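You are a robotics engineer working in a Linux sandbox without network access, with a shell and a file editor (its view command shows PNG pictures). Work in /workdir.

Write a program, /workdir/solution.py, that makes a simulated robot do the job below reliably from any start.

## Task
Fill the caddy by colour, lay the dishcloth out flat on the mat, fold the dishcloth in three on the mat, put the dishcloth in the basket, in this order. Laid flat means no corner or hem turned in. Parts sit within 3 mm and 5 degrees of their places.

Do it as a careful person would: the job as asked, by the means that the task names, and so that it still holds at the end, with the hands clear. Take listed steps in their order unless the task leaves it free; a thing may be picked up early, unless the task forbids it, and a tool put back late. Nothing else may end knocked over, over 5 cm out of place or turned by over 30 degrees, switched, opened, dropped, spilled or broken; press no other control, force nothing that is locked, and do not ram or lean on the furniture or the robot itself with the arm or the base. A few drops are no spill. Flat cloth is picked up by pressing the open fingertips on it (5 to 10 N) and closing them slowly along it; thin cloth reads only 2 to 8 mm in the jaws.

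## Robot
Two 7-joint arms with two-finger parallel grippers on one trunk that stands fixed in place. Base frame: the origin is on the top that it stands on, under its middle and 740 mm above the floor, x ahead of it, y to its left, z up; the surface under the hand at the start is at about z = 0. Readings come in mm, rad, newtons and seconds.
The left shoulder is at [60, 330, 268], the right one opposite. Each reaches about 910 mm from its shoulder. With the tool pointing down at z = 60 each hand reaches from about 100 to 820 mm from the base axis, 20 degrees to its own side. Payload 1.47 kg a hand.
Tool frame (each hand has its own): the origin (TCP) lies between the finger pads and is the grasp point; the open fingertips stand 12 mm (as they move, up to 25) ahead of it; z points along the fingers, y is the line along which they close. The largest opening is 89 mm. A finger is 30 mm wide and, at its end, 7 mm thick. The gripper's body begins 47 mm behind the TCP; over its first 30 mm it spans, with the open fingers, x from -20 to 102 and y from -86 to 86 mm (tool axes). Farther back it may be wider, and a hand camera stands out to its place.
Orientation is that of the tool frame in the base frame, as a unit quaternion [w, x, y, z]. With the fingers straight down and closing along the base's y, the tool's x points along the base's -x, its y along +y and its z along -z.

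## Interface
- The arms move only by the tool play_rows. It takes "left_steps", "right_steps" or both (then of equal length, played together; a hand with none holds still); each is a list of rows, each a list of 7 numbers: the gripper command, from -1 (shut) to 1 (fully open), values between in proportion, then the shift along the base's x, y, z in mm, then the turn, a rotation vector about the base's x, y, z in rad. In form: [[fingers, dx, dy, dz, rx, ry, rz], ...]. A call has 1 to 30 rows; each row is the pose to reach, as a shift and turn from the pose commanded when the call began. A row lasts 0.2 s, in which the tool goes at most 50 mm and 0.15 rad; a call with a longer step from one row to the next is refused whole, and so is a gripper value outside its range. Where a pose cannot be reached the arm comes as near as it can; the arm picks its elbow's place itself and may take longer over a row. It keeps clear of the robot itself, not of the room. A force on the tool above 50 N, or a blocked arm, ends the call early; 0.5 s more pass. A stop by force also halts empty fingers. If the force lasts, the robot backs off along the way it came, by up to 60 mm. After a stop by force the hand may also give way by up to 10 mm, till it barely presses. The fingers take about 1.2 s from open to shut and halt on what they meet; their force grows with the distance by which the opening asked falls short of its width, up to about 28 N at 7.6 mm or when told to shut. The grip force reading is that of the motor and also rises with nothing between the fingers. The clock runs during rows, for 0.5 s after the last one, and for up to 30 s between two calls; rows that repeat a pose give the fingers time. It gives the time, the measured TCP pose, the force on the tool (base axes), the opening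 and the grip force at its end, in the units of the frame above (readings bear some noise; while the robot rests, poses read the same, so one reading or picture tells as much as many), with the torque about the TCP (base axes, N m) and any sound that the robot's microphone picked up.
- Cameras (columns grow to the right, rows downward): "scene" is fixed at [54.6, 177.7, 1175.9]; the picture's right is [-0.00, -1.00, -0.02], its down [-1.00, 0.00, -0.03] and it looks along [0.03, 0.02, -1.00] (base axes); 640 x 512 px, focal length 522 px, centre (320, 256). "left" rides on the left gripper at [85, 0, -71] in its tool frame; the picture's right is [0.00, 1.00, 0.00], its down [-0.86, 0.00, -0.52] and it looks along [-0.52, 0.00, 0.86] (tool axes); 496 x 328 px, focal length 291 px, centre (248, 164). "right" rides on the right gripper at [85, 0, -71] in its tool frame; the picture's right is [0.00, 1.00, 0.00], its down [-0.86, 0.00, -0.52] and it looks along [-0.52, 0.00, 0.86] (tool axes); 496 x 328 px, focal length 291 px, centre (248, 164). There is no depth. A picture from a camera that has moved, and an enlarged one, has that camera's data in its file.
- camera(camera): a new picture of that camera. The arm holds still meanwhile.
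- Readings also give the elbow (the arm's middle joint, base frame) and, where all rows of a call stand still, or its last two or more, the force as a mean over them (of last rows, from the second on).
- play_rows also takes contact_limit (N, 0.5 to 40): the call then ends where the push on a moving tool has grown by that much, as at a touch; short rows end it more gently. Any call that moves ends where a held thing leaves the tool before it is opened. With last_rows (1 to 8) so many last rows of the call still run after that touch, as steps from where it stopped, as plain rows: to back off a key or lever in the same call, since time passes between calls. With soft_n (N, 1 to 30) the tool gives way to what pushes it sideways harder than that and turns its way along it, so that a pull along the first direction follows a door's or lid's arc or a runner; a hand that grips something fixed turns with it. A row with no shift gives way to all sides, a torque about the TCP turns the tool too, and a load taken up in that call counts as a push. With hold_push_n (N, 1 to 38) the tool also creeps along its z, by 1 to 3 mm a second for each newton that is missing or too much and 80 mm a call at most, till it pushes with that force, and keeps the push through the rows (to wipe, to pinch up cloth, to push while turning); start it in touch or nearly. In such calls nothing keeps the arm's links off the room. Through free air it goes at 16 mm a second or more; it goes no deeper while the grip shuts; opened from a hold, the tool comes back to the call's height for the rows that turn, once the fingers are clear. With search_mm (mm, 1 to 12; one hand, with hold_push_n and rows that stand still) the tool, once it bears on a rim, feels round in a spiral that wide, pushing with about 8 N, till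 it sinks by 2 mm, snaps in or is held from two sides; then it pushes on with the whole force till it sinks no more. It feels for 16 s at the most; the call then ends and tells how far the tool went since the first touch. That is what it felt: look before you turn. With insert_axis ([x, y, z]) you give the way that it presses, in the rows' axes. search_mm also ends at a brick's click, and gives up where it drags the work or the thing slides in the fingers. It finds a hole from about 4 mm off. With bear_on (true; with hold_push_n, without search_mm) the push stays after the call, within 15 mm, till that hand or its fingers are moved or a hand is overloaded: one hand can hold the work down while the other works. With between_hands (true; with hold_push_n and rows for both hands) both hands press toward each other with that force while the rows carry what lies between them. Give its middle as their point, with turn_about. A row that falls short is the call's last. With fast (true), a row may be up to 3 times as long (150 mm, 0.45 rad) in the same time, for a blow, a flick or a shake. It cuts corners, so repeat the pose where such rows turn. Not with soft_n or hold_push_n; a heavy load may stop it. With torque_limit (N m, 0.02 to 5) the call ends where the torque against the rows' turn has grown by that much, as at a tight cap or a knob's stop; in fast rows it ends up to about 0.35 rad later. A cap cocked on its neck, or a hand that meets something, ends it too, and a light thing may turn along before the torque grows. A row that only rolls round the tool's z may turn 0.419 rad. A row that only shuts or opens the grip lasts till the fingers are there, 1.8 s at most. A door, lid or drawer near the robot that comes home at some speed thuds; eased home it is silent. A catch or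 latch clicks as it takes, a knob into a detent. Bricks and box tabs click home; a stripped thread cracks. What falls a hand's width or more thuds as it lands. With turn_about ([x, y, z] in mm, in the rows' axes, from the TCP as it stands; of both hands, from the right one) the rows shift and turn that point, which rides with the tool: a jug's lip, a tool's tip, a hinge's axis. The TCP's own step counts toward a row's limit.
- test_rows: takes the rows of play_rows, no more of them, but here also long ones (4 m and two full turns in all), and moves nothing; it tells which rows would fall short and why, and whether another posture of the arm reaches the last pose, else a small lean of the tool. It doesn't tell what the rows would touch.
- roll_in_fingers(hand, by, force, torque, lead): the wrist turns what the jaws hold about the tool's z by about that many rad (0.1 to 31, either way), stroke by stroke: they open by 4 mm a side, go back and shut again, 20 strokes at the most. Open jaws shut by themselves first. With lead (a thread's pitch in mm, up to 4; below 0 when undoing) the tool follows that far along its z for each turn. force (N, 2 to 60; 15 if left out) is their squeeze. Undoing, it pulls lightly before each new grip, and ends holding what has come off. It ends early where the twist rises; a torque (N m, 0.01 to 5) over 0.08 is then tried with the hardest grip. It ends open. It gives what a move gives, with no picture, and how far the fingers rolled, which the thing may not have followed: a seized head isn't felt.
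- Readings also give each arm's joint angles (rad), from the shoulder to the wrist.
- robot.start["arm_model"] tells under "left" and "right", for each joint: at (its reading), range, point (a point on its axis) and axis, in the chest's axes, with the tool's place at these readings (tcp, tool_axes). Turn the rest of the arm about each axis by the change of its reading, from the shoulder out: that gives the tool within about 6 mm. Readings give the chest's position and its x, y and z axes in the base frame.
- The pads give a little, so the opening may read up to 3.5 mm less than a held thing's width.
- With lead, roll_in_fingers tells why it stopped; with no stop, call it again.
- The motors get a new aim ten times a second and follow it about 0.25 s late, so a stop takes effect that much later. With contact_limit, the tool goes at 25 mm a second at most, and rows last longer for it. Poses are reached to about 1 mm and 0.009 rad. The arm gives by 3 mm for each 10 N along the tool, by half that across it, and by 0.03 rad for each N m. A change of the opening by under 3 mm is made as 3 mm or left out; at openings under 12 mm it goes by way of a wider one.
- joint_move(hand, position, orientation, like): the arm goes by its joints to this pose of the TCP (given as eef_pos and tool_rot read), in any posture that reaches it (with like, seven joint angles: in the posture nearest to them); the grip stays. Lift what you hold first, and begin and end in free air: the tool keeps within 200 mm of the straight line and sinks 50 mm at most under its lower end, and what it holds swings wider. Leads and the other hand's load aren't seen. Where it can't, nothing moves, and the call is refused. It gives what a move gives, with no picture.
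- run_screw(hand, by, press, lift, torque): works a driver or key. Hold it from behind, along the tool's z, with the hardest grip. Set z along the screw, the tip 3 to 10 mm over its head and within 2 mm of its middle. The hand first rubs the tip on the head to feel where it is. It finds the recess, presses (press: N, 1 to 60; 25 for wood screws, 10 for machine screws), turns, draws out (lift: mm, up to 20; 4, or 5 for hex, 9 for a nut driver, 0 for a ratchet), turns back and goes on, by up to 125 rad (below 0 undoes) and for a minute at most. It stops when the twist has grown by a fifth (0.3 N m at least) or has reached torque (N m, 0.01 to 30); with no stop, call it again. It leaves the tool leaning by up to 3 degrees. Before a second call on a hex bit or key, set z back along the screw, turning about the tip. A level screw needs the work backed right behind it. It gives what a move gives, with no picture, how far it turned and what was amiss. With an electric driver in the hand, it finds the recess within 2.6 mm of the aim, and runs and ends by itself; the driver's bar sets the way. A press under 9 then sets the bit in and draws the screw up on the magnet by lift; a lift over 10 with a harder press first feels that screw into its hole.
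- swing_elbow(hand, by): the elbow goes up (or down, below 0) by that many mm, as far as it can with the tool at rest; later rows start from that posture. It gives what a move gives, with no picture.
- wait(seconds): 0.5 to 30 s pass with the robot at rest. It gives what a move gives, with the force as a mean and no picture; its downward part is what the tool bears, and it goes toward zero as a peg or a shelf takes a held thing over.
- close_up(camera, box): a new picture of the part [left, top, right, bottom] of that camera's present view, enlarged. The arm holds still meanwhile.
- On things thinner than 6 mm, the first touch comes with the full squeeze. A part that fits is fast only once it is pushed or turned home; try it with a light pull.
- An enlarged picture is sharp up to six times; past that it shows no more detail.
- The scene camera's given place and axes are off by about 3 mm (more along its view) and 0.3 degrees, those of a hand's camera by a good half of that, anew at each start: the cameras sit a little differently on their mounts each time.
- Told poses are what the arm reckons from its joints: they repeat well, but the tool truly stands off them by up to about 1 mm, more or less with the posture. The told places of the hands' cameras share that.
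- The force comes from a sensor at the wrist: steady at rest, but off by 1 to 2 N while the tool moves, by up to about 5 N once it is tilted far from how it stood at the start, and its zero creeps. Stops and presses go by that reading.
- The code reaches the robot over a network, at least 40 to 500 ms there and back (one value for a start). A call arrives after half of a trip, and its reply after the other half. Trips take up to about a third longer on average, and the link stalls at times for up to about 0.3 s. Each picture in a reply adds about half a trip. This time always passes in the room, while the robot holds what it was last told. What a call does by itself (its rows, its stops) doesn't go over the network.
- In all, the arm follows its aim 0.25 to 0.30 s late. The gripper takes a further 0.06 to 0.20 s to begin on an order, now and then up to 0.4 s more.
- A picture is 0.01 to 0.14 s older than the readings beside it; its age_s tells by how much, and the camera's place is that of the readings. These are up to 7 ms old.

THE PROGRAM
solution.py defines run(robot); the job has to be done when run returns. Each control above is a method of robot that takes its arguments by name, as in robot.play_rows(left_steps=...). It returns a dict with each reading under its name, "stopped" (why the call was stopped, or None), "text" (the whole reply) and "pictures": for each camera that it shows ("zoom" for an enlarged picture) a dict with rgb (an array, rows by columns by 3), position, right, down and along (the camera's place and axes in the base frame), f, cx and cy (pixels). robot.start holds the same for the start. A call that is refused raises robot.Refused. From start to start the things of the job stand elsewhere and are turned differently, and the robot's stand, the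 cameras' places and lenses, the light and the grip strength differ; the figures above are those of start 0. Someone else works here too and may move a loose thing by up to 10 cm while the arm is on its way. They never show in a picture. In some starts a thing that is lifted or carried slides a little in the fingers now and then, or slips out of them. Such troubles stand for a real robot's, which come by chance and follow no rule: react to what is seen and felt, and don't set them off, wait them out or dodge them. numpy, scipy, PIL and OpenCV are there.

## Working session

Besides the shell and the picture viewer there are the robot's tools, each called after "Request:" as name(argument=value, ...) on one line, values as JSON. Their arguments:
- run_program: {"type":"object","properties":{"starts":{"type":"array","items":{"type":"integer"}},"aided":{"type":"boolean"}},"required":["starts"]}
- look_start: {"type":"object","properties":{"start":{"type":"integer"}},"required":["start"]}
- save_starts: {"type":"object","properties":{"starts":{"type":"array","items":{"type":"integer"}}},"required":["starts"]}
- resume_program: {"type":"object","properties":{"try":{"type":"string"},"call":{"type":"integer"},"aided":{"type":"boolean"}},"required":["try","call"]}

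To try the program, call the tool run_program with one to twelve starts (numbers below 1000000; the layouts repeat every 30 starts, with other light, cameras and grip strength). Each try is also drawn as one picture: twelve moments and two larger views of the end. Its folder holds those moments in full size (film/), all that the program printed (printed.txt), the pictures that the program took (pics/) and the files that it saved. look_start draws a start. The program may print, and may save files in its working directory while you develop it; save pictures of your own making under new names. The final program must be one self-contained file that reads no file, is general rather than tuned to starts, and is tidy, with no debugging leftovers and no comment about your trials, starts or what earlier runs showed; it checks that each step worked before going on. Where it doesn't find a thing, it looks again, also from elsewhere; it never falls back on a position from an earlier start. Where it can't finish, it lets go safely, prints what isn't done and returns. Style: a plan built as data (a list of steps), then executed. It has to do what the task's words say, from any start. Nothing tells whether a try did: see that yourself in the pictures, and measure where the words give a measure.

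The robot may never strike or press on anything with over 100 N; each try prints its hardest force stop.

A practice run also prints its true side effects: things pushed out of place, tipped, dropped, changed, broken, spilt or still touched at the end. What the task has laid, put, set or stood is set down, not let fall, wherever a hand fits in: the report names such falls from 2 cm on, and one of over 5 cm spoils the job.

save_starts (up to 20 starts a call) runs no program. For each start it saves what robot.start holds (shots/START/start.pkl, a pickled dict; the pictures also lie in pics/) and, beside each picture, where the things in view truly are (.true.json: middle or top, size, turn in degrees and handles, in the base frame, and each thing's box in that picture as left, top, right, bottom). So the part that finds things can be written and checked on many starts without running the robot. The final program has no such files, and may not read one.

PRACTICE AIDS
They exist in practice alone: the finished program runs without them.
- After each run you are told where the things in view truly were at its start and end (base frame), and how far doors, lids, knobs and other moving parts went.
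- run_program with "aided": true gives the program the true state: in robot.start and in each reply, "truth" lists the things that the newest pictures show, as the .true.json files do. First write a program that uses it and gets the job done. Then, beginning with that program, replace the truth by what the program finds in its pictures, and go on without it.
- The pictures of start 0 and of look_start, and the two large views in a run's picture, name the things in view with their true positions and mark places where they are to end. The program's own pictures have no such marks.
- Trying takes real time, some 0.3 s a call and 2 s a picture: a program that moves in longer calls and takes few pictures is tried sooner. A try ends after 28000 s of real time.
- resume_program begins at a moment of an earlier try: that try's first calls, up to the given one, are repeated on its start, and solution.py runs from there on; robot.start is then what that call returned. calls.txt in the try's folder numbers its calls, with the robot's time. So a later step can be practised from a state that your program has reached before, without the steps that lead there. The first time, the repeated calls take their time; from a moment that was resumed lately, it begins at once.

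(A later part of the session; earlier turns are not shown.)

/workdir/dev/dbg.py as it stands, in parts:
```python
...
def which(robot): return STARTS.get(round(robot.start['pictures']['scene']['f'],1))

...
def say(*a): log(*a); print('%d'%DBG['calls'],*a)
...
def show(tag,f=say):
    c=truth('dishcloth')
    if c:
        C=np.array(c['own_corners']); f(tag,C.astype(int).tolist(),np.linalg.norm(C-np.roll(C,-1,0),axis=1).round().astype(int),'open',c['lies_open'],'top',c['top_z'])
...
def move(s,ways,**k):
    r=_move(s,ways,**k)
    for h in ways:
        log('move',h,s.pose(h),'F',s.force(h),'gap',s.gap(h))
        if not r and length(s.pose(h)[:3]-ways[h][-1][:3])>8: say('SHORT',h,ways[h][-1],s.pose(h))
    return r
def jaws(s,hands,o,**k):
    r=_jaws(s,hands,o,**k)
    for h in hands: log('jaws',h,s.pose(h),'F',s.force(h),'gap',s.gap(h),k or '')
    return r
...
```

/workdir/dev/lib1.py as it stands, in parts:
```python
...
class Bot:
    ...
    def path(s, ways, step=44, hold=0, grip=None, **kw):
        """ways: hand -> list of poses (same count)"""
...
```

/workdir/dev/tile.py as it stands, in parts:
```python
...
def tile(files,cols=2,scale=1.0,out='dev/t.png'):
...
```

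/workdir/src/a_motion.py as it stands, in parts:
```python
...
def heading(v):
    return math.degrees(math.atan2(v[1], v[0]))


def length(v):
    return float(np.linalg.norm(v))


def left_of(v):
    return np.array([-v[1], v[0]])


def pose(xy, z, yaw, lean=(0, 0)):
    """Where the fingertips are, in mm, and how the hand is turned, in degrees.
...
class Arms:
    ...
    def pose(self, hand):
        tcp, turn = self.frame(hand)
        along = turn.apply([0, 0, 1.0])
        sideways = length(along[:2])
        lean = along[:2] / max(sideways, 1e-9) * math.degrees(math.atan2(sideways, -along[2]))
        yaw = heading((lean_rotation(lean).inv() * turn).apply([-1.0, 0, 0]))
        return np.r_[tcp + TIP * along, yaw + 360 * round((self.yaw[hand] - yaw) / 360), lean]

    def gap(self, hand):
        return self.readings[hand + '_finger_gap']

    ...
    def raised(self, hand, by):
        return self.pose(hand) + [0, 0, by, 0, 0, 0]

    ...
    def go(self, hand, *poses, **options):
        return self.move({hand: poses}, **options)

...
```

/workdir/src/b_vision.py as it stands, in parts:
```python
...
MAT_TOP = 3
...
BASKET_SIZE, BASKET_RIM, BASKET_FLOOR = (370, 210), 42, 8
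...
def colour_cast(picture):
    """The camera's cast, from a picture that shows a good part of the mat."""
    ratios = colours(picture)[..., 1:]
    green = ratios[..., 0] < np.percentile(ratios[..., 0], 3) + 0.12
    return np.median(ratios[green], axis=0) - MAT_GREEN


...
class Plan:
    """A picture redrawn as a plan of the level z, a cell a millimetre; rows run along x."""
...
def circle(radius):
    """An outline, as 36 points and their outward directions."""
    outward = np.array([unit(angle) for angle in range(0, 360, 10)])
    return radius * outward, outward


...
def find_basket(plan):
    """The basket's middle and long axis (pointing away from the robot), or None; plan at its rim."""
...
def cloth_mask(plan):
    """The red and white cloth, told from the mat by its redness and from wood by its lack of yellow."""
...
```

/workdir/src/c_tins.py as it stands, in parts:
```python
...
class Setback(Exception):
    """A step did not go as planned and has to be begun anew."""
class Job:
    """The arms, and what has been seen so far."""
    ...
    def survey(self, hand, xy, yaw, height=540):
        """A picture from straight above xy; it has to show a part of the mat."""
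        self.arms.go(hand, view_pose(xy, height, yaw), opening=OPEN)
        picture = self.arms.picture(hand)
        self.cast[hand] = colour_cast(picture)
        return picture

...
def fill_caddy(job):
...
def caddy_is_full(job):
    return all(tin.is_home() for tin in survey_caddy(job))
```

View /workdir/dev/t.png

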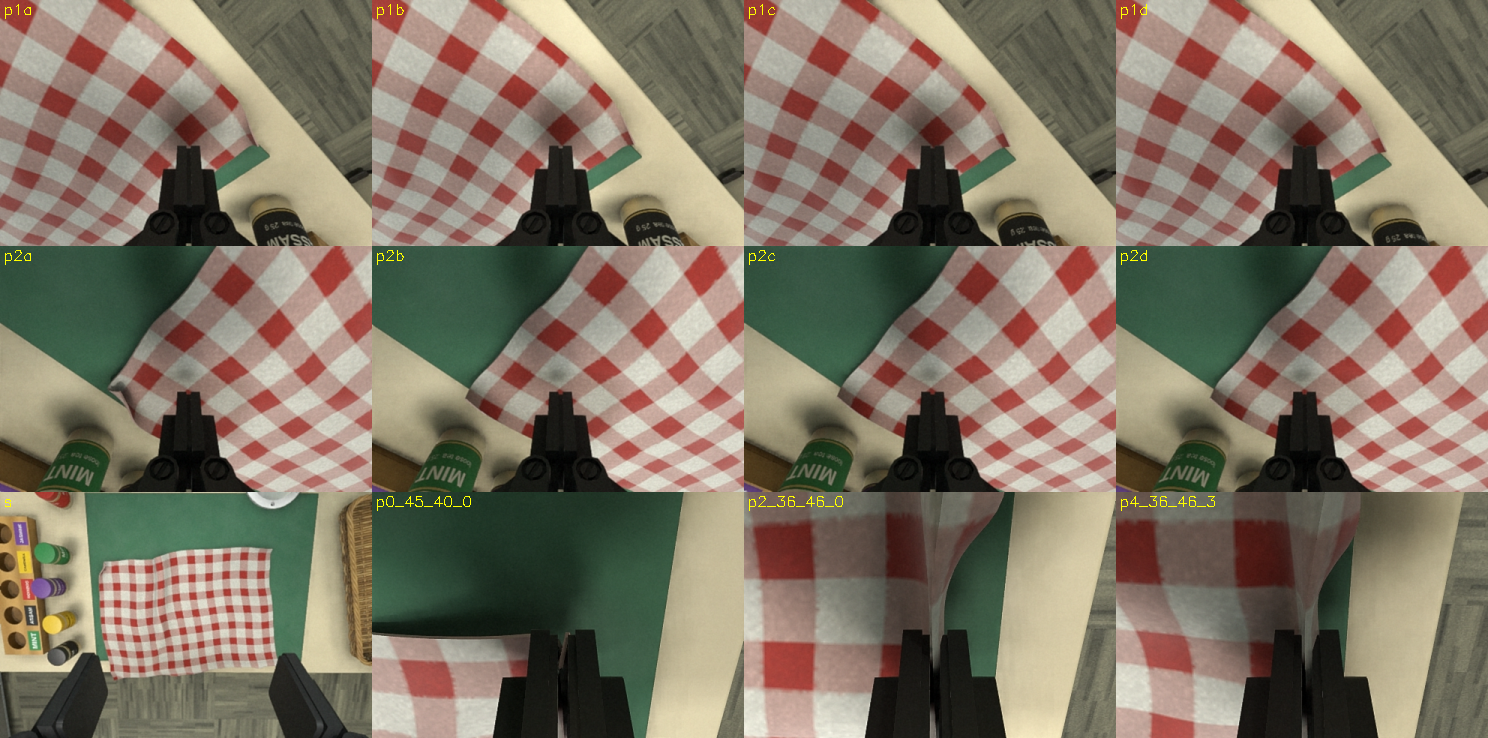

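```bash
cd /workdir; cat > dev/tv9.py <<'E'
import pickle,glob,time,sys
sys.path.insert(0,'dev'); from tile import tile
exec(open('src/a_motion.py').read()); exec(open('src/b_vision.py').read())
np.set_printoptions(precision=1,suppress=True,linewidth=220)
ims=[]
for f in sorted(glob.glob('runs/017*/002_run_l.pkl')):
    p,t=pickle.load(open(f,'rb')); c=colour_cast(p); B=[x for x in t if x['name']=='basket'][0]; C=np.array([x for x in t if x['name']=='dishcloth'][0]['own_corners'])
    m,ax=find_basket(Plan(p,c,(230,590),(290,220),40))
    P=Plan(p,c,m,(220,170),13); M=cloth_mask(P); pts=P.xy[M]
    k=pts[np.argmax(pts@(ax-left_of(ax)))]
    e=k-C[1,:2]; print(f[9:16],np.array([e@ax,e@left_of(ax)]),M.sum())
    im=np.exp(P.colour[...,:1]+np.dstack([-P.colour[...,2],0*P.colour[...,1],P.colour[...,1]])).clip(0,255).astype(np.uint8)
    cs,_=cv2.findContours(M.astype(np.uint8),cv2.RETR_EXTERNAL,cv2.CHAIN_APPROX_NONE); im=np.ascontiguousarray(im); cv2.drawContours(im,cs,-1,(0,255,0),1)
    for q in C: cv2.circle(im,tuple((q[:2]-P.origin)[::-1].astype(int)),3,(255,0,0),-1)
    ims.append(im[::-1,::-1].copy())
tile(ims,4,1.0)
E
python3 dev/tv9.py
```

```text
start12 [-1.   0.2] 37006
start14 [-3.1  0.6] 37716
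start19 [-5.1 -0.6] 37049
start2/ [-1.1 -3. ] 38046
start23 [-4.   0.1] 37027
start24 [-1.9 -0.6] 37403
start7/ [-3.7 -3.4] 37594
start9/ [-6.9  0.9] 36837
```

View /workdir/dev/t.png

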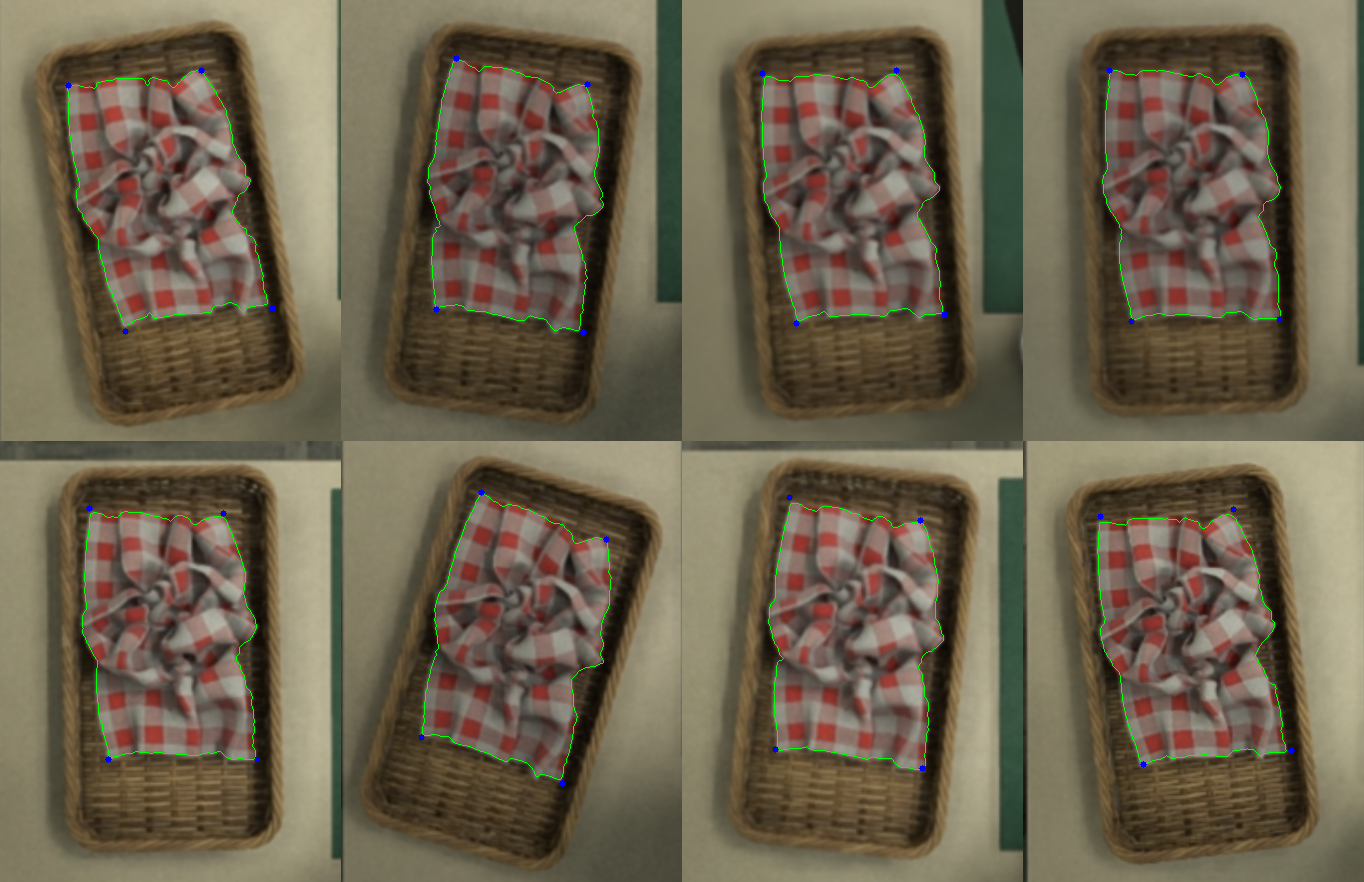

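```bash
cd /workdir; grep -n "def pinch" -A14 dev/lib1.py; cat > src/d_cloth.py <<'E'


# ---------------------------------------------------------------- the dishcloth

BASKET_VIEWS = [(230, 590), (300, 540), (200, 650)]
MAT_VIEWS = [(320, 180), (330, 260), (330, 100)]
LEFT_ASIDE = pose((380, 560), 220, -140)
PINCH_OPENING, PINCH_FORCE = 40, 7


def holds_cloth(arms, hand):
    return arms.gap(hand) > 0.6


def pinch(arms, poses, opening=PINCH_OPENING):
    """Presses the open fingertips on the cloth at these poses, closes them along it and lifts it a little."""
    hands = list(poses)
    arms.move({hand: [p + [0, 0, 60, 0, 0, 0], p + [0, 0, 8, 0, 0, 0]] for hand, p in poses.items()}, opening=opening)
    arms.jaws(hands, [opening] * 4, hold_push_n=PINCH_FORCE)
    arms.jaws(hands, np.linspace(opening, 0, 8)[1:], hold_push_n=PINCH_FORCE)
    arms.move({hand: [arms.raised(hand, 12)] for hand in hands}, rest=3)
    arms.move({hand: [arms.raised(hand, 10)] for hand in hands})
    return all(holds_cloth(arms, hand) for hand in hands)


def let_go(arms, hands):
    arms.jaws(hands, [12, 30])
    arms.move({hand: [arms.raised(hand, 110)] for hand in hands})


def survey_basket(job):
    """The basket's middle and long axis, and a plan of its floor."""
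    for xy in BASKET_VIEWS:
        picture = job.survey('left', xy, 0, 520)
        found = find_basket(Plan(picture, job.cast['left'], (230, 590), (330, 260), BASKET_RIM))
        if found:
            return *found, Plan(picture, job.cast['left'], found[0], (230, 200), BASKET_FLOOR + 5)
    raise Setback('the basket is not in sight')


def survey_mat(job, view=0):
    job.arms.go('left', LEFT_ASIDE)
    picture = job.survey('right', MAT_VIEWS[view], -90)
    return Plan(picture, job.cast['right'], (300, 180), (280, 380), MAT_TOP + 2)


def take_out(job, goal, end_yaw):
    arms = job.arms
    middle, axis, plan = survey_basket(job)
    cloth = plan.xy[cloth_mask(plan)]
    corner = cloth[np.argmax(cloth @ (axis - left_of(axis)))]
    grip, yaw = corner - 12 * axis + 16 * left_of(axis), heading(axis)
    arms.go('left', pose(grip, 120, yaw), opening=PINCH_OPENING)
    if not pinch(arms, {'left': pose(grip, BASKET_FLOOR + 3, yaw)}):
        raise Setback('no corner')
    way = (goal - grip) / length(goal - grip)
    arms.go('left', pose(grip, 85, yaw), pose(grip + 260 * way, 70, (yaw + end_yaw) / 2), pose(goal - 60 * way, 45, end_yaw), pose(goal, 8, end_yaw), step=35)
    let_go(arms, ['left'])
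E
cat > dev/r2.py <<'E'
def DEV(job,tag,hole):
    if tag!='aim': say(tag)
def tins(job):
    for i in range(6):
        try:
            fill_caddy(job)
            if caddy_is_full(job): return
        except Setback as e: say(e)
@guarded
def run(robot):
    job=Job(robot); job.mat=np.array([[90,-70],[470,430.]]); v=which(robot)
    tins(job)
    goal=[(230,-110),(190,-60),(280,-110),(230,-20)][v%4]
    take_out(job,np.array(goal,float),-80)
    survey_mat(job); show(str(goal))
E
cat src/a_motion.py src/b_vision.py src/c_tins.py src/d_cloth.py dev/dbg.py dev/r2.py > solution.py
```

```text
111:    def pinch(s, h, xy, z, yaw, lean=(0,0), width=40, push=7, n=6):
112-        """xy: where the fingertips meet the surface"""
113-        ax=rot_pose(pose(xy,0,yaw,lean)).apply([0,0,1.])
114-        tip=np.r_[xy,z+15*math.sin(math.radians(np.hypot(*lean)))]
115-        P=lambda d: pose((tip-ax*d)[:2],(tip-ax*d)[2],yaw,lean)
116-        s.go(h, P(90), grip=width)
117-        s.go(h, P(np.interp(width,[40,60,75,89],[29,27,23,17])))
118-        s.still(h, [width]*3, hold_push_n=push)
119-        s.still(h, list(np.linspace(width, 0, n+1)[1:]), hold_push_n=push); g=s.gap(h); zz=s.pos(h)[2]
120-        s.go(h, up(s.pose(h),6), hold=2); g2=s.gap(h)
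121-        s.go(h, up(s.pose(h),25))
122-        print('pinch',h,np.round(xy),'yaw',round(yaw),'w',width,'z',zz,'gaps',g,g2,s.gap(h),'t',s.last['time'])
123-        return s.gap(h)>0.6
124-    def corners(s):
125-        c=s.cloth(); 
```

Request:
run_program(starts=[7,8,9,10,12,13,14,19], aided=true)

```text
start 7: the program ran to its end; ended at 261 s after 143 calls; force stops 0; side effects: none; picture: runs/025_start7/film.png
truly, at the start (base frame, mm): mint tin middle [222.0, -125.0, 36.0], turned 125.0 degrees; assam tin middle [440.0, -130.0, 36.0], turned 47.0 degrees; rooibos tin middle [104.0, -138.0, 36.0], turned -179.0 degrees; camomile tin middle [371.0, -134.0, 36.0], turned 77.0 degrees; jasmine tin middle [311.0, -125.0, 36.0], turned 92.0 degrees; dishcloth middle [308.0, 573.0, 23.0], its own corners [[173.0, 508.0, 9.0], [421.0, 510.0, 13.0], [444.0, 641.0, 9.0], [192.0, 655.0, 9.0]], 32% lying open; mat top [280.0, 180.0, 3.0], turned 90.0 degrees; cloth basket top [282.0, 579.0, 8.0], turned 84.0 degrees; basket middle [282.0, 579.0, 21.0], turned 84.0 degrees
truly, at the end (base frame, mm): mint tin middle [222.0, -125.0, 36.0], turned 125.0 degrees; assam tin middle [440.0, -130.0, 36.0], turned 47.0 degrees; rooibos tin middle [104.0, -138.0, 36.0], turned -179.0 degrees; camomile tin middle [371.0, -130.0, 36.0], turned 78.0 degrees; jasmine tin middle [180.0, -237.0, 42.0], turned 92.0 degrees; dishcloth middle [261.0, 199.0, 10.0], its own corners [[221.0, 374.0, 5.0], [226.0, -28.0, 8.0], [426.0, 73.0, 4.0], [289.0, 440.0, 4.0]], 64% lying open; mat top [280.0, 180.0, 3.0], turned 90.0 degrees; cloth basket top [282.0, 578.0, 8.0], turned 84.0 degrees; basket middle [282.0, 578.0, 21.0], turned 84.0 degrees
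38 a tin slid in the fingers
55 a tin slid in the fingers
72 a tin slid in the fingers
92 a tin slid in the fingers
109 a tin slid in the fingers
129 a tin slid in the fingers
143 (230, -20) [[221, 374, 5], [226, -28, 8], [426, 73, 4], [289, 440, 4]] [402 224 392  95] open 0.64 top 38.0

start 8: the program ran to its end; ended at 278 s after 159 calls; force stops 0; side effects: none; picture: runs/025_start8/film.png
truly, at the start (base frame, mm): mint tin middle [222.0, -125.0, 36.0], turned 125.0 degrees; assam tin middle [442.0, -126.0, 36.0], turned 41.0 degrees; rooibos tin middle [86.0, -131.0, 36.0], turned 174.0 degrees; camomile tin middle [372.0, -112.0, 36.0], turned 77.0 degrees; jasmine tin middle [290.0, -141.0, 36.0], turned 104.0 degrees; dishcloth middle [271.0, 586.0, 23.0], its own corners [[133.0, 528.0, 9.0], [380.0, 516.0, 13.0], [410.0, 646.0, 9.0], [160.0, 674.0, 9.0]], 32% lying open; cloth basket top [246.0, 593.0, 8.0], turned 81.0 degrees; basket middle [246.0, 593.0, 21.0], turned 81.0 degrees; tea caddy middle [295.0, -225.0, 14.0], turned 90.0 degrees
truly, at the end (base frame, mm): mint tin middle [218.0, -147.0, 36.0], turned 133.0 degrees; assam tin middle [442.0, -126.0, 36.0], turned 41.0 degrees; rooibos tin middle [86.0, -131.0, 36.0], turned 174.0 degrees; camomile tin middle [372.0, -111.0, 36.0], turned 80.0 degrees; jasmine tin middle [180.0, -237.0, 42.0], turned 105.0 degrees; dishcloth middle [247.0, 113.0, 9.0], its own corners [[238.0, 292.0, 4.0], [213.0, -116.0, 1.0], [419.0, -1.0, 4.0], [242.0, 351.0, 4.0]], 63% lying open; mat top [280.0, 180.0, 3.0], turned 90.0 degrees; cloth basket top [247.0, 550.0, 8.0], turned 83.0 degrees; basket middle [247.0, 550.0, 21.0], turned 83.0 degrees
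41 a tin slid in the fingers
61 a tin slid in the fingers
83 a tin slid in the fingers
103 a tin slid in the fingers
125 a tin slid in the fingers
145 a tin slid in the fingers
159 (230, -110) [[238, 292, 4], [213, -116, 1], [419, -1, 4], [242, 351, 4]] [409 236 394  59] open 0.63 top 38.0

start 9: the program ran to its end; ended at 333 s after 202 calls; force stops 0; side effects: none; picture: runs/025_start9/film.png
truly, at the start (base frame, mm): mint tin middle [223.0, -125.0, 36.0], turned 123.0 degrees; assam tin middle [440.0, -116.0, 36.0], turned 53.0 degrees; rooibos tin middle [145.0, -124.0, 36.0], turned 157.0 degrees; camomile tin middle [369.0, -126.0, 36.0], turned 72.0 degrees; jasmine tin middle [296.0, -132.0, 36.0], turned 84.0 degrees; dishcloth middle [240.0, 606.0, 23.0], its own corners [[123.0, 512.0, 9.0], [364.0, 570.0, 13.0], [357.0, 703.0, 9.0], [109.0, 660.0, 9.0]], 32% lying open; mat top [280.0, 180.0, 3.0], turned 90.0 degrees; cloth basket top [214.0, 606.0, 8.0], turned 97.0 degrees; basket middle [214.0, 606.0, 21.0], turned 97.0 degrees; tea caddy middle [295.0, -225.0, 14.0], turned 90.0 degrees
truly, at the end (base frame, mm): mint tin middle [417.0, -241.0, 42.0], turned 122.0 degrees; assam tin middle [359.0, -240.0, 42.0], turned 53.0 degrees; rooibos tin middle [301.0, -239.0, 42.0], turned 153.0 degrees; camomile tin middle [243.0, -239.0, 42.0], turned 71.0 degrees; jasmine tin middle [186.0, -237.0, 42.0], turned 80.0 degrees; dishcloth middle [209.0, 162.0, 10.0], its own corners [[178.0, 336.0, 4.0], [189.0, -64.0, 8.0], [382.0, 45.0, 4.0], [202.0, 400.0, 5.0]], 62% lying open; mat top [280.0, 180.0, 3.0], turned 90.0 degrees; cloth basket top [214.0, 602.0, 8.0], turned 97.0 degrees; basket middle [214.0,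 602.0, 21.0], turned 97.0 degrees
23 searched
27 a tin did not go into its hole
51 a tin slid in the fingers
113 a tin slid in the fingers
202 (190, -60) [[178, 336, 4], [189, -64, 8], [382, 45, 4], [202, 400, 5]] [400 222 398  68] open 0.62 top 44.0

start 10: the program ran to its end; ended at 239 s after 137 calls; force stops 0; side effects: none; picture: runs/025_start10/film.png
truly, at the start (base frame, mm): mint tin middle [222.0, -125.0, 36.0], turned 125.0 degrees; assam tin middle [443.0, -120.0, 36.0], turned 44.0 degrees; rooibos tin middle [120.0, -130.0, 36.0], turned 172.0 degrees; camomile tin middle [377.0, -120.0, 36.0], turned 80.0 degrees; jasmine tin middle [302.0, -130.0, 36.0], turned 90.0 degrees; dishcloth middle [197.0, 582.0, 23.0], its own corners [[89.0, 478.0, 9.0], [324.0, 556.0, 13.0], [305.0, 689.0, 9.0], [61.0, 624.0, 9.0]], 32% lying open; cloth basket top [171.0, 579.0, 8.0], turned 102.0 degrees; basket middle [171.0, 579.0, 21.0], turned 102.0 degrees; tea caddy middle [295.0, -225.0, 14.0], turned 90.0 degrees
truly, at the end (base frame, mm): mint tin middle [216.0, -132.0, 36.0], turned 125.0 degrees; assam tin middle [443.0, -120.0, 36.0], turned 44.0 degrees; rooibos tin middle [120.0, -130.0, 36.0], turned 172.0 degrees; camomile tin middle [379.0, -116.0, 36.0], turned 80.0 degrees; jasmine tin middle [180.0, -238.0, 42.0], turned 96.0 degrees; dishcloth middle [262.0, 112.0, 9.0], its own corners [[237.0, 289.0, 4.0], [261.0, -123.0, 1.0], [451.0, 22.0, 4.0], [208.0, 341.0, 5.0]], 61% lying open; mat top [280.0, 180.0, 3.0], turned 90.0 degrees; cloth basket top [171.0, 578.0, 8.0], turned 102.0 degrees; basket middle [171.0, 578.0, 21.0], turned 102.0 degrees
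38 a tin slid in the fingers
55 a tin slid in the fingers
72 a tin slid in the fingers
89 a tin slid in the fingers
106 a tin slid in the fingers
123 a tin slid in the fingers
137 (280, -110) [[237, 289, 4], [261, -123, 1], [451, 22, 4], [208, 341, 5]] [413 239 401  60] open 0.61 top 40.0

start 12: the program ran to its end; ended at 251 s after 135 calls; force stops 0; side effects: none; picture: runs/025_start12/film.png
truly, at the start (base frame, mm): mint tin middle [222.0, -116.0, 36.0], turned 128.0 degrees; assam tin middle [433.0, -128.0, 36.0], turned 52.0 degrees; rooibos tin middle [121.0, -127.0, 36.0], turned 158.0 degrees; camomile tin middle [363.0, -128.0, 36.0], turned 76.0 degrees; jasmine tin middle [288.0, -135.0, 36.0], turned 96.0 degrees; dishcloth middle [200.0, 603.0, 23.0], its own corners [[88.0, 502.0, 9.0], [326.0, 573.0, 13.0], [311.0, 706.0, 9.0], [65.0, 649.0, 9.0]], 32% lying open; mat top [280.0, 180.0, 3.0], turned 90.0 degrees; cloth basket top [173.0, 601.0, 8.0], turned 100.0 degrees; basket middle [173.0, 601.0, 21.0], turned 100.0 degrees; tea caddy middle [295.0, -225.0, 14.0], turned 90.0 degrees
truly, at the end (base frame, mm): mint tin middle [219.0, -139.0, 36.0], turned 128.0 degrees; assam tin middle [433.0, -128.0, 36.0], turned 52.0 degrees; rooibos tin middle [121.0, -127.0, 36.0], turned 158.0 degrees; camomile tin middle [366.0, -128.0, 36.0], turned 77.0 degrees; jasmine tin middle [179.0, -238.0, 42.0], turned 96.0 degrees; dishcloth middle [228.0, 115.0, 8.0], its own corners [[188.0, 290.0, 8.0], [215.0, -115.0, 1.0], [411.0, 9.0, 4.0], [213.0, 355.0, 4.0]], 64% lying open; mat top [280.0, 180.0, 3.0], turned 90.0 degrees; cloth basket top [173.0, 600.0, 8.0], turned 100.0 degrees; basket middle [173.0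, 600.0, 21.0], turned 100.0 degrees
36 a tin slid in the fingers
53 a tin slid in the fingers
70 a tin slid in the fingers
87 a tin slid in the fingers
104 a tin slid in the fingers
121 a tin slid in the fingers
135 (230, -110) [[188, 290, 8], [215, -115, 1], [411, 9, 4], [213, 355, 4]] [406 232 399  70] open 0.64 top 36.0

start 13: the program ran to its end; ended at 216 s after 132 calls; force stops 0; side effects: none; picture: runs/025_start13/film.png
truly, at the start (base frame, mm): mint tin middle [225.0, -127.0, 36.0], turned 132.0 degrees; assam tin middle [434.0, -132.0, 36.0], turned 54.0 degrees; rooibos tin middle [117.0, -133.0, 36.0], turned 137.0 degrees; camomile tin middle [364.0, -119.0, 36.0], turned 71.0 degrees; jasmine tin middle [293.0, -125.0, 36.0], turned 100.0 degrees; dishcloth middle [293.0, 566.0, 23.0], its own corners [[159.0, 499.0, 9.0], [407.0, 504.0, 13.0], [428.0, 636.0, 9.0], [176.0, 646.0, 9.0]], 31% lying open; mat top [280.0, 180.0, 3.0], turned 90.0 degrees; cloth basket top [267.0, 571.0, 8.0], turned 84.0 degrees; basket middle [267.0, 571.0, 21.0], turned 84.0 degrees; tea caddy middle [295.0, -225.0, 14.0], turned 90.0 degrees
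truly, at the end (base frame, mm): mint tin middle [410.0, -238.0, 42.0], turned 132.0 degrees; assam tin middle [352.0, -237.0, 42.0], turned 54.0 degrees; rooibos tin middle [296.0, -238.0, 42.0], turned 137.0 degrees; camomile tin middle [235.0, -238.0, 42.0], turned 70.0 degrees; jasmine tin middle [180.0, -238.0, 42.0], turned 100.0 degrees; dishcloth middle [233.0, 163.0, 9.0], its own corners [[228.0, 341.0, 4.0], [186.0, -63.0, 5.0], [391.0, 28.0, 4.0], [268.0, 402.0, 4.0]], 64% lying open; mat top [280.0, 180.0, 3.0], turned 90.0 degrees; cloth basket top [267.0, 569.0, 8.0], turned 84.0 degrees; basket middle [267.0, 569.0, 21.0], turned 84.0 degrees
132 (190, -60) [[228, 341, 4], [186, -63, 5], [391, 28, 4], [268, 402, 4]] [406 224 394  73] open 0.64 top 38.0

start 14: the program ran to its end; ended at 318 s after 196 calls; force stops 0; side effects: none; picture: runs/025_start14/film.png
truly, at the start (base frame, mm): mint tin middle [222.0, -125.0, 36.0], turned 125.0 degrees; assam tin middle [446.0, -120.0, 36.0], turned 46.0 degrees; rooibos tin middle [125.0, -138.0, 36.0], turned 153.0 degrees; camomile tin middle [359.0, -140.0, 36.0], turned 70.0 degrees; jasmine tin middle [295.0, -125.0, 36.0], turned 101.0 degrees; dishcloth middle [201.0, 572.0, 23.0], its own corners [[64.0, 510.0, 9.0], [312.0, 506.0, 13.0], [338.0, 637.0, 9.0], [87.0, 657.0, 9.0]], 32% lying open; cloth basket top [175.0, 578.0, 8.0], turned 82.0 degrees; basket middle [175.0, 578.0, 21.0], turned 82.0 degrees; tea caddy middle [295.0, -225.0, 14.0], turned 90.0 degrees
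truly, at the end (base frame, mm): mint tin middle [409.0, -240.0, 42.0], turned 127.0 degrees; assam tin middle [352.0, -240.0, 42.0], turned 47.0 degrees; rooibos tin middle [295.0, -241.0, 42.0], turned 154.0 degrees; camomile tin middle [236.0, -241.0, 42.0], turned 71.0 degrees; jasmine tin middle [179.0, -242.0, 42.0], turned 99.0 degrees; dishcloth middle [260.0, 114.0, 8.0], its own corners [[222.0, 289.0, 4.0], [260.0, -117.0, 1.0], [356.0, 81.0, 4.0], [238.0, 355.0, 4.0]], 61% lying open; mat top [280.0, 180.0, 3.0], turned 90.0 degrees; cloth basket top [175.0, 578.0, 8.0], turned 82.0 degrees; basket middle [175.0, 578.0, 21.0], turned 82.0 degrees
21 a tin slid in the fingers
63 a tin slid in the fingers
87 a tin slid in the fingers
196 (280, -110) [[222, 289, 4], [260, -117, 1], [356, 81, 4], [238, 355, 4]] [408 220 298  68] open 0.61 top 30.0

start 19: the program ran to its end; ended at 230 s after 144 calls; force stops 0; side effects: none; picture: runs/025_start19/film.png
truly, at the start (base frame, mm): mint tin middle [222.0, -125.0, 36.0], turned 125.0 degrees; assam tin middle [438.0, -137.0, 36.0], turned 52.0 degrees; rooibos tin middle [124.0, -126.0, 36.0], turned 127.0 degrees; camomile tin middle [366.0, -114.0, 36.0], turned 73.0 degrees; jasmine tin middle [301.0, -135.0, 36.0], turned 87.0 degrees; dishcloth middle [213.0, 562.0, 23.0], its own corners [[92.0, 472.0, 9.0], [336.0, 520.0, 13.0], [333.0, 654.0, 9.0], [83.0, 620.0, 9.0]], 33% lying open; mat top [280.0, 180.0, 3.0], turned 90.0 degrees; cloth basket top [186.0, 562.0, 8.0], turned 94.0 degrees; basket middle [186.0, 562.0, 21.0], turned 94.0 degrees; tea caddy middle [295.0, -225.0, 14.0], turned 90.0 degrees
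truly, at the end (base frame, mm): dishcloth middle [231.0, 204.0, 10.0], its own corners [[182.0, 379.0, 4.0], [227.0, -20.0, 4.0], [412.0, 100.0, 4.0], [213.0, 441.0, 3.0]], 63% lying open; mat top [280.0, 180.0, 3.0], turned 90.0 degrees; cloth basket top [186.0, 562.0, 8.0], turned 94.0 degrees; basket middle [186.0, 562.0, 21.0], turned 94.0 degrees
92 a tin is no longer where it was
99 a tin is no longer where it was
144 (230, -20) [[182, 379, 4], [227, -20, 4], [412, 100, 4], [213, 441, 3]] [402 221 395  69] open 0.63 top 42.0
```

```bash
cd /workdir; ls; wc -l src/* dev/*.py; cat src/a_motion.py
```

```text
dev
pics
runs
shots
solution.py
src
start0
  196 src/a_motion.py
  289 src/b_vision.py
  204 src/c_tins.py
   58 src/d_cloth.py
   12 dev/c0.py
   20 dev/col.py
   21 dev/col2.py
   69 dev/dbg.py
   14 dev/e1.py
   26 dev/e10.py
   13 dev/e2.py
   30 dev/e3.py
   38 dev/e4.py
   16 dev/e5.py
   27 dev/e6.py
   23 dev/e7.py
   48 dev/e8.py
   66 dev/e9.py
   17 dev/g1.py
   20 dev/kin.py
   81 dev/lib0.py
  138 dev/lib1.py
   16 dev/mont.py
   16 dev/r1.py
   15 dev/r2.py
   87 dev/sp1.py
   16 dev/tile.py
   10 dev/tv.py
   13 dev/tv2.py
   16 dev/tv3.py
   12 dev/tv4.py
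   14 dev/tv5.py
   38 dev/tv6.py
    7 dev/tv7.py
   16 dev/tv8.py
   16 dev/tv9.py
  114 dev/vis.py
   16 dev/wall.py
 1848 total
import itertools
import math

import cv2
import numpy as np
from scipy import ndimage as ndi
from scipy.sparse.csgraph import shortest_path
from scipy.spatial.transform import Rotation

HANDS = ('left', 'right')
ARM_BASE = {'left': np.array([60.0, 330.0]), 'right': np.array([60.0, -330.0])}
SHOULDER_Z = 268
TIP = 25                      # fingertips ahead of the TCP
WRIST = 272                   # wrist centre behind the fingertips
WRIST_OFFSET = 76
OPEN = 89
POINTING_DOWN = Rotation.from_quat([0, 1, 0, 0])


# ---------------------------------------------------------------- geometry

def unit(degrees):
    return np.array([math.cos(math.radians(degrees)), math.sin(math.radians(degrees))])


def heading(v):
    return math.degrees(math.atan2(v[1], v[0]))


def length(v):
    return float(np.linalg.norm(v))


def left_of(v):
    return np.array([-v[1], v[0]])


def pose(xy, z, yaw, lean=(0, 0)):
    """Where the fingertips are, in mm, and how the hand is turned, in degrees.

    At yaw 0 the jaws close along y and the camera is on the side of -x. The fingers point
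    toward the lean.
    """
    return np.array([xy[0], xy[1], z, yaw, lean[0], lean[1]], float)


def lean_rotation(lean):
    return Rotation.from_rotvec(np.radians([lean[1], -lean[0], 0]))


def tool_frame(p):
    turn = lean_rotation(p[4:]) * Rotation.from_euler('z', p[3], degrees=True) * POINTING_DOWN
    return p[:3] - turn.apply([0, 0, TIP]), turn


def view_pose(xy, height, yaw):
    """The pose in which the hand's camera looks straight down on xy."""
    return pose(np.asarray(xy) + 23 * unit(yaw), height - 126, yaw, -31 * unit(yaw))


def within_reach(hand, p):
    """The pose, leaned as far as it takes to reach it with the elbow clear of the wall behind."""
    out = p[:2] - ARM_BASE[hand]
    radius = length(out)
    out = out / radius
    extra = np.array(sorted(np.arange(-45, 60, 0.5), key=abs))
    inward, across = np.radians(extra - p[4:] @ out), math.radians(p[4:] @ left_of(out))
    wrist_out = np.hypot(radius + WRIST * np.sin(inward), WRIST * math.sin(across)) - WRIST_OFFSET * np.cos(inward)
    wrist_up = p[2] + WRIST * np.cos(np.hypot(inward, across)) + WRIST_OFFSET * np.sin(inward) - SHOULDER_Z
    fits = (wrist_out >= np.interp(wrist_up, [20, 150], [175, 245])) & (np.hypot(wrist_out, wrist_up) < 610)
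    return np.r_[p[:4], p[4:] - extra[np.argmax(fits)] * out]


def way_round(start, goal, obstacles, clearance):
    """The corners of the shortest way to a goal that keeps clear of some points, or None."""
    obstacles = np.array(obstacles)
    corners = [point + 1.15 * clearance * unit(angle) for point in obstacles for angle in range(0, 360, 45)]
    low = np.minimum(start, goal) - [10, 5]
    points = np.array([start, goal] + [point for point in corners if (point > low).all()])
    needed = np.minimum(clearance, np.linalg.norm(points[:2, None] - obstacles, axis=2).min(0) - 1)
    shares = np.linspace(0, 1, 60)[:, None, None]
    costs = [[length(b - a) + 20 if (np.linalg.norm(a + shares * (b - a) - obstacles, axis=2) > needed).all() else 0
              for b in points] for a in points]
    before = shortest_path(np.array(costs), indices=1, return_predecessors=True)[1]
    way = [0]
    while before[way[-1]] >= 0:
        way.append(before[way[-1]])
    return list(points[way[1:]]) or None


def yaw_margin(hand, xy, yaw):
    """Degrees that the last wrist joint has left at this yaw."""
    return 170 - abs(yaw - heading(np.asarray(xy) - ARM_BASE[hand]) + 180)


def best_yaw(hand, stations, present, period=180):
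    """The offset, in whole periods, that suits a series of (place, yaw) best."""
    def cost(offset):
        margin = min(yaw_margin(hand, xy, yaw + offset) for xy, yaw in stations)
        camera = min(length(xy - 95 * unit(yaw + offset) - base) for xy, yaw in stations for base in ARM_BASE.values())
        return 20 * max(0, 15 - margin) + 20 * max(0, 150 - camera) + abs(stations[0][1] + offset - present)
    return min(range(-720, 540, period), key=cost)


# ---------------------------------------------------------------- motion

class Arms:
    """Both arms, moved by fingertip poses."""

    def __init__(self, robot):
        self.robot = robot
        self.readings = dict(robot.start)
        self.opening = {hand: OPEN for hand in HANDS}
        self.yaw = {hand: 0.0 for hand in HANDS}

    def note(self, reply):
        self.readings.update(reply)
        return reply

    def frame(self, hand):
        w, x, y, z = self.readings[hand + '_tool_rot']
        return np.array(self.readings[hand + '_eef_pos'], float), Rotation.from_quat([x, y, z, w])

    def pose(self, hand):
        tcp, turn = self.frame(hand)
        along = turn.apply([0, 0, 1.0])
        sideways = length(along[:2])
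        lean = along[:2] / max(sideways, 1e-9) * math.degrees(math.atan2(sideways, -along[2]))
        yaw = heading((lean_rotation(lean).inv() * turn).apply([-1.0, 0, 0]))
        return np.r_[tcp + TIP * along, yaw + 360 * round((self.yaw[hand] - yaw) / 360), lean]

    def gap(self, hand):
        return self.readings[hand + '_finger_gap']

    def force(self, hand):
        return np.array(self.readings[hand + '_contact_force'], float)

    def raised(self, hand, by):
        return self.pose(hand) + [0, 0, by, 0, 0, 0]

    def rows(self, ways, step):
        """Poses, one per row, that lead the hands together through their waypoints."""
        hands = list(ways)
        here = np.array([self.pose(hand) for hand in hands])
        rows, last = [], here
        for there in np.array([ways[hand] for hand in hands]).transpose(1, 0, 2):
            way = there - here
            count = int(max(np.linalg.norm(way[:, :3], axis=1).max() / 4, np.abs(way[:, 3:]).max())) + 1
            fine = [np.array([within_reach(hand, p) for hand, p in zip(hands, here + way * i / count)])
                    for i in range(1, count + 1)]
            size = lambda a, b: max(np.linalg.norm((a - b)[:, :3], axis=1).max() / step,
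                                    np.linalg.norm((a - b)[:, 3:], axis=1).max() / 7.5)
            for sample, following in zip(fine, fine[1:] + [None]):
                if following is None or size(following, last) > 1:
                    parts = max(1, math.ceil(size(sample, last)))
                    rows += [last + (sample - last) * i / parts for i in range(1, parts + 1)]
                    last = sample
            here = there
        return rows

    def move(self, ways, step=44, opening=None, rest=0, **options):
        """Takes each hand through its list of poses. Returns why it stopped early, or None."""
        rows = self.rows(ways, step)
        rows += rows[-1:] * rest
        if opening is not None:
            self.opening.update(dict.fromkeys(ways, opening))
        for first in range(0, len(rows), 30):
            batch = rows[first:first + 30]
            steps = {}
            for i, hand in enumerate(ways):
                tcp, turn = self.frame(hand)
                frames = [tool_frame(row[i]) for row in batch]
                steps[hand + '_steps'] = [
                    [2 * self.opening[hand] / OPEN - 1, *(p - tcp).tolist(), *(r * turn.inv()).as_rotvec().tolist()]
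                    for p, r in frames]
                self.yaw[hand] = batch[len(batch) // 2][i][3]
            stopped = self.note(self.robot.play_rows(**steps, **options))['stopped']
            self.yaw.update({hand: self.pose(hand)[3] for hand in ways})
            if stopped:
                return stopped
        return None

    def go(self, hand, *poses, **options):
        return self.move({hand: poses}, **options)

    def jaws(self, hands, openings, **options):
        """Takes the jaws through these openings, one a row, with the hands at rest."""
        rows = [[2 * float(opening) / OPEN - 1, 0, 0, 0, 0, 0, 0] for opening in openings]
        self.opening.update(dict.fromkeys(hands, float(openings[-1])))
        return self.note(self.robot.play_rows(**{hand + '_steps': rows for hand in hands}, **options))['stopped']

    def picture(self, hand, box=None):
        if box is None:
            return self.note(self.robot.camera(camera=hand))['pictures'][hand]
        return self.note(self.robot.close_up(camera=hand, box=box))['pictures']['zoom']
```

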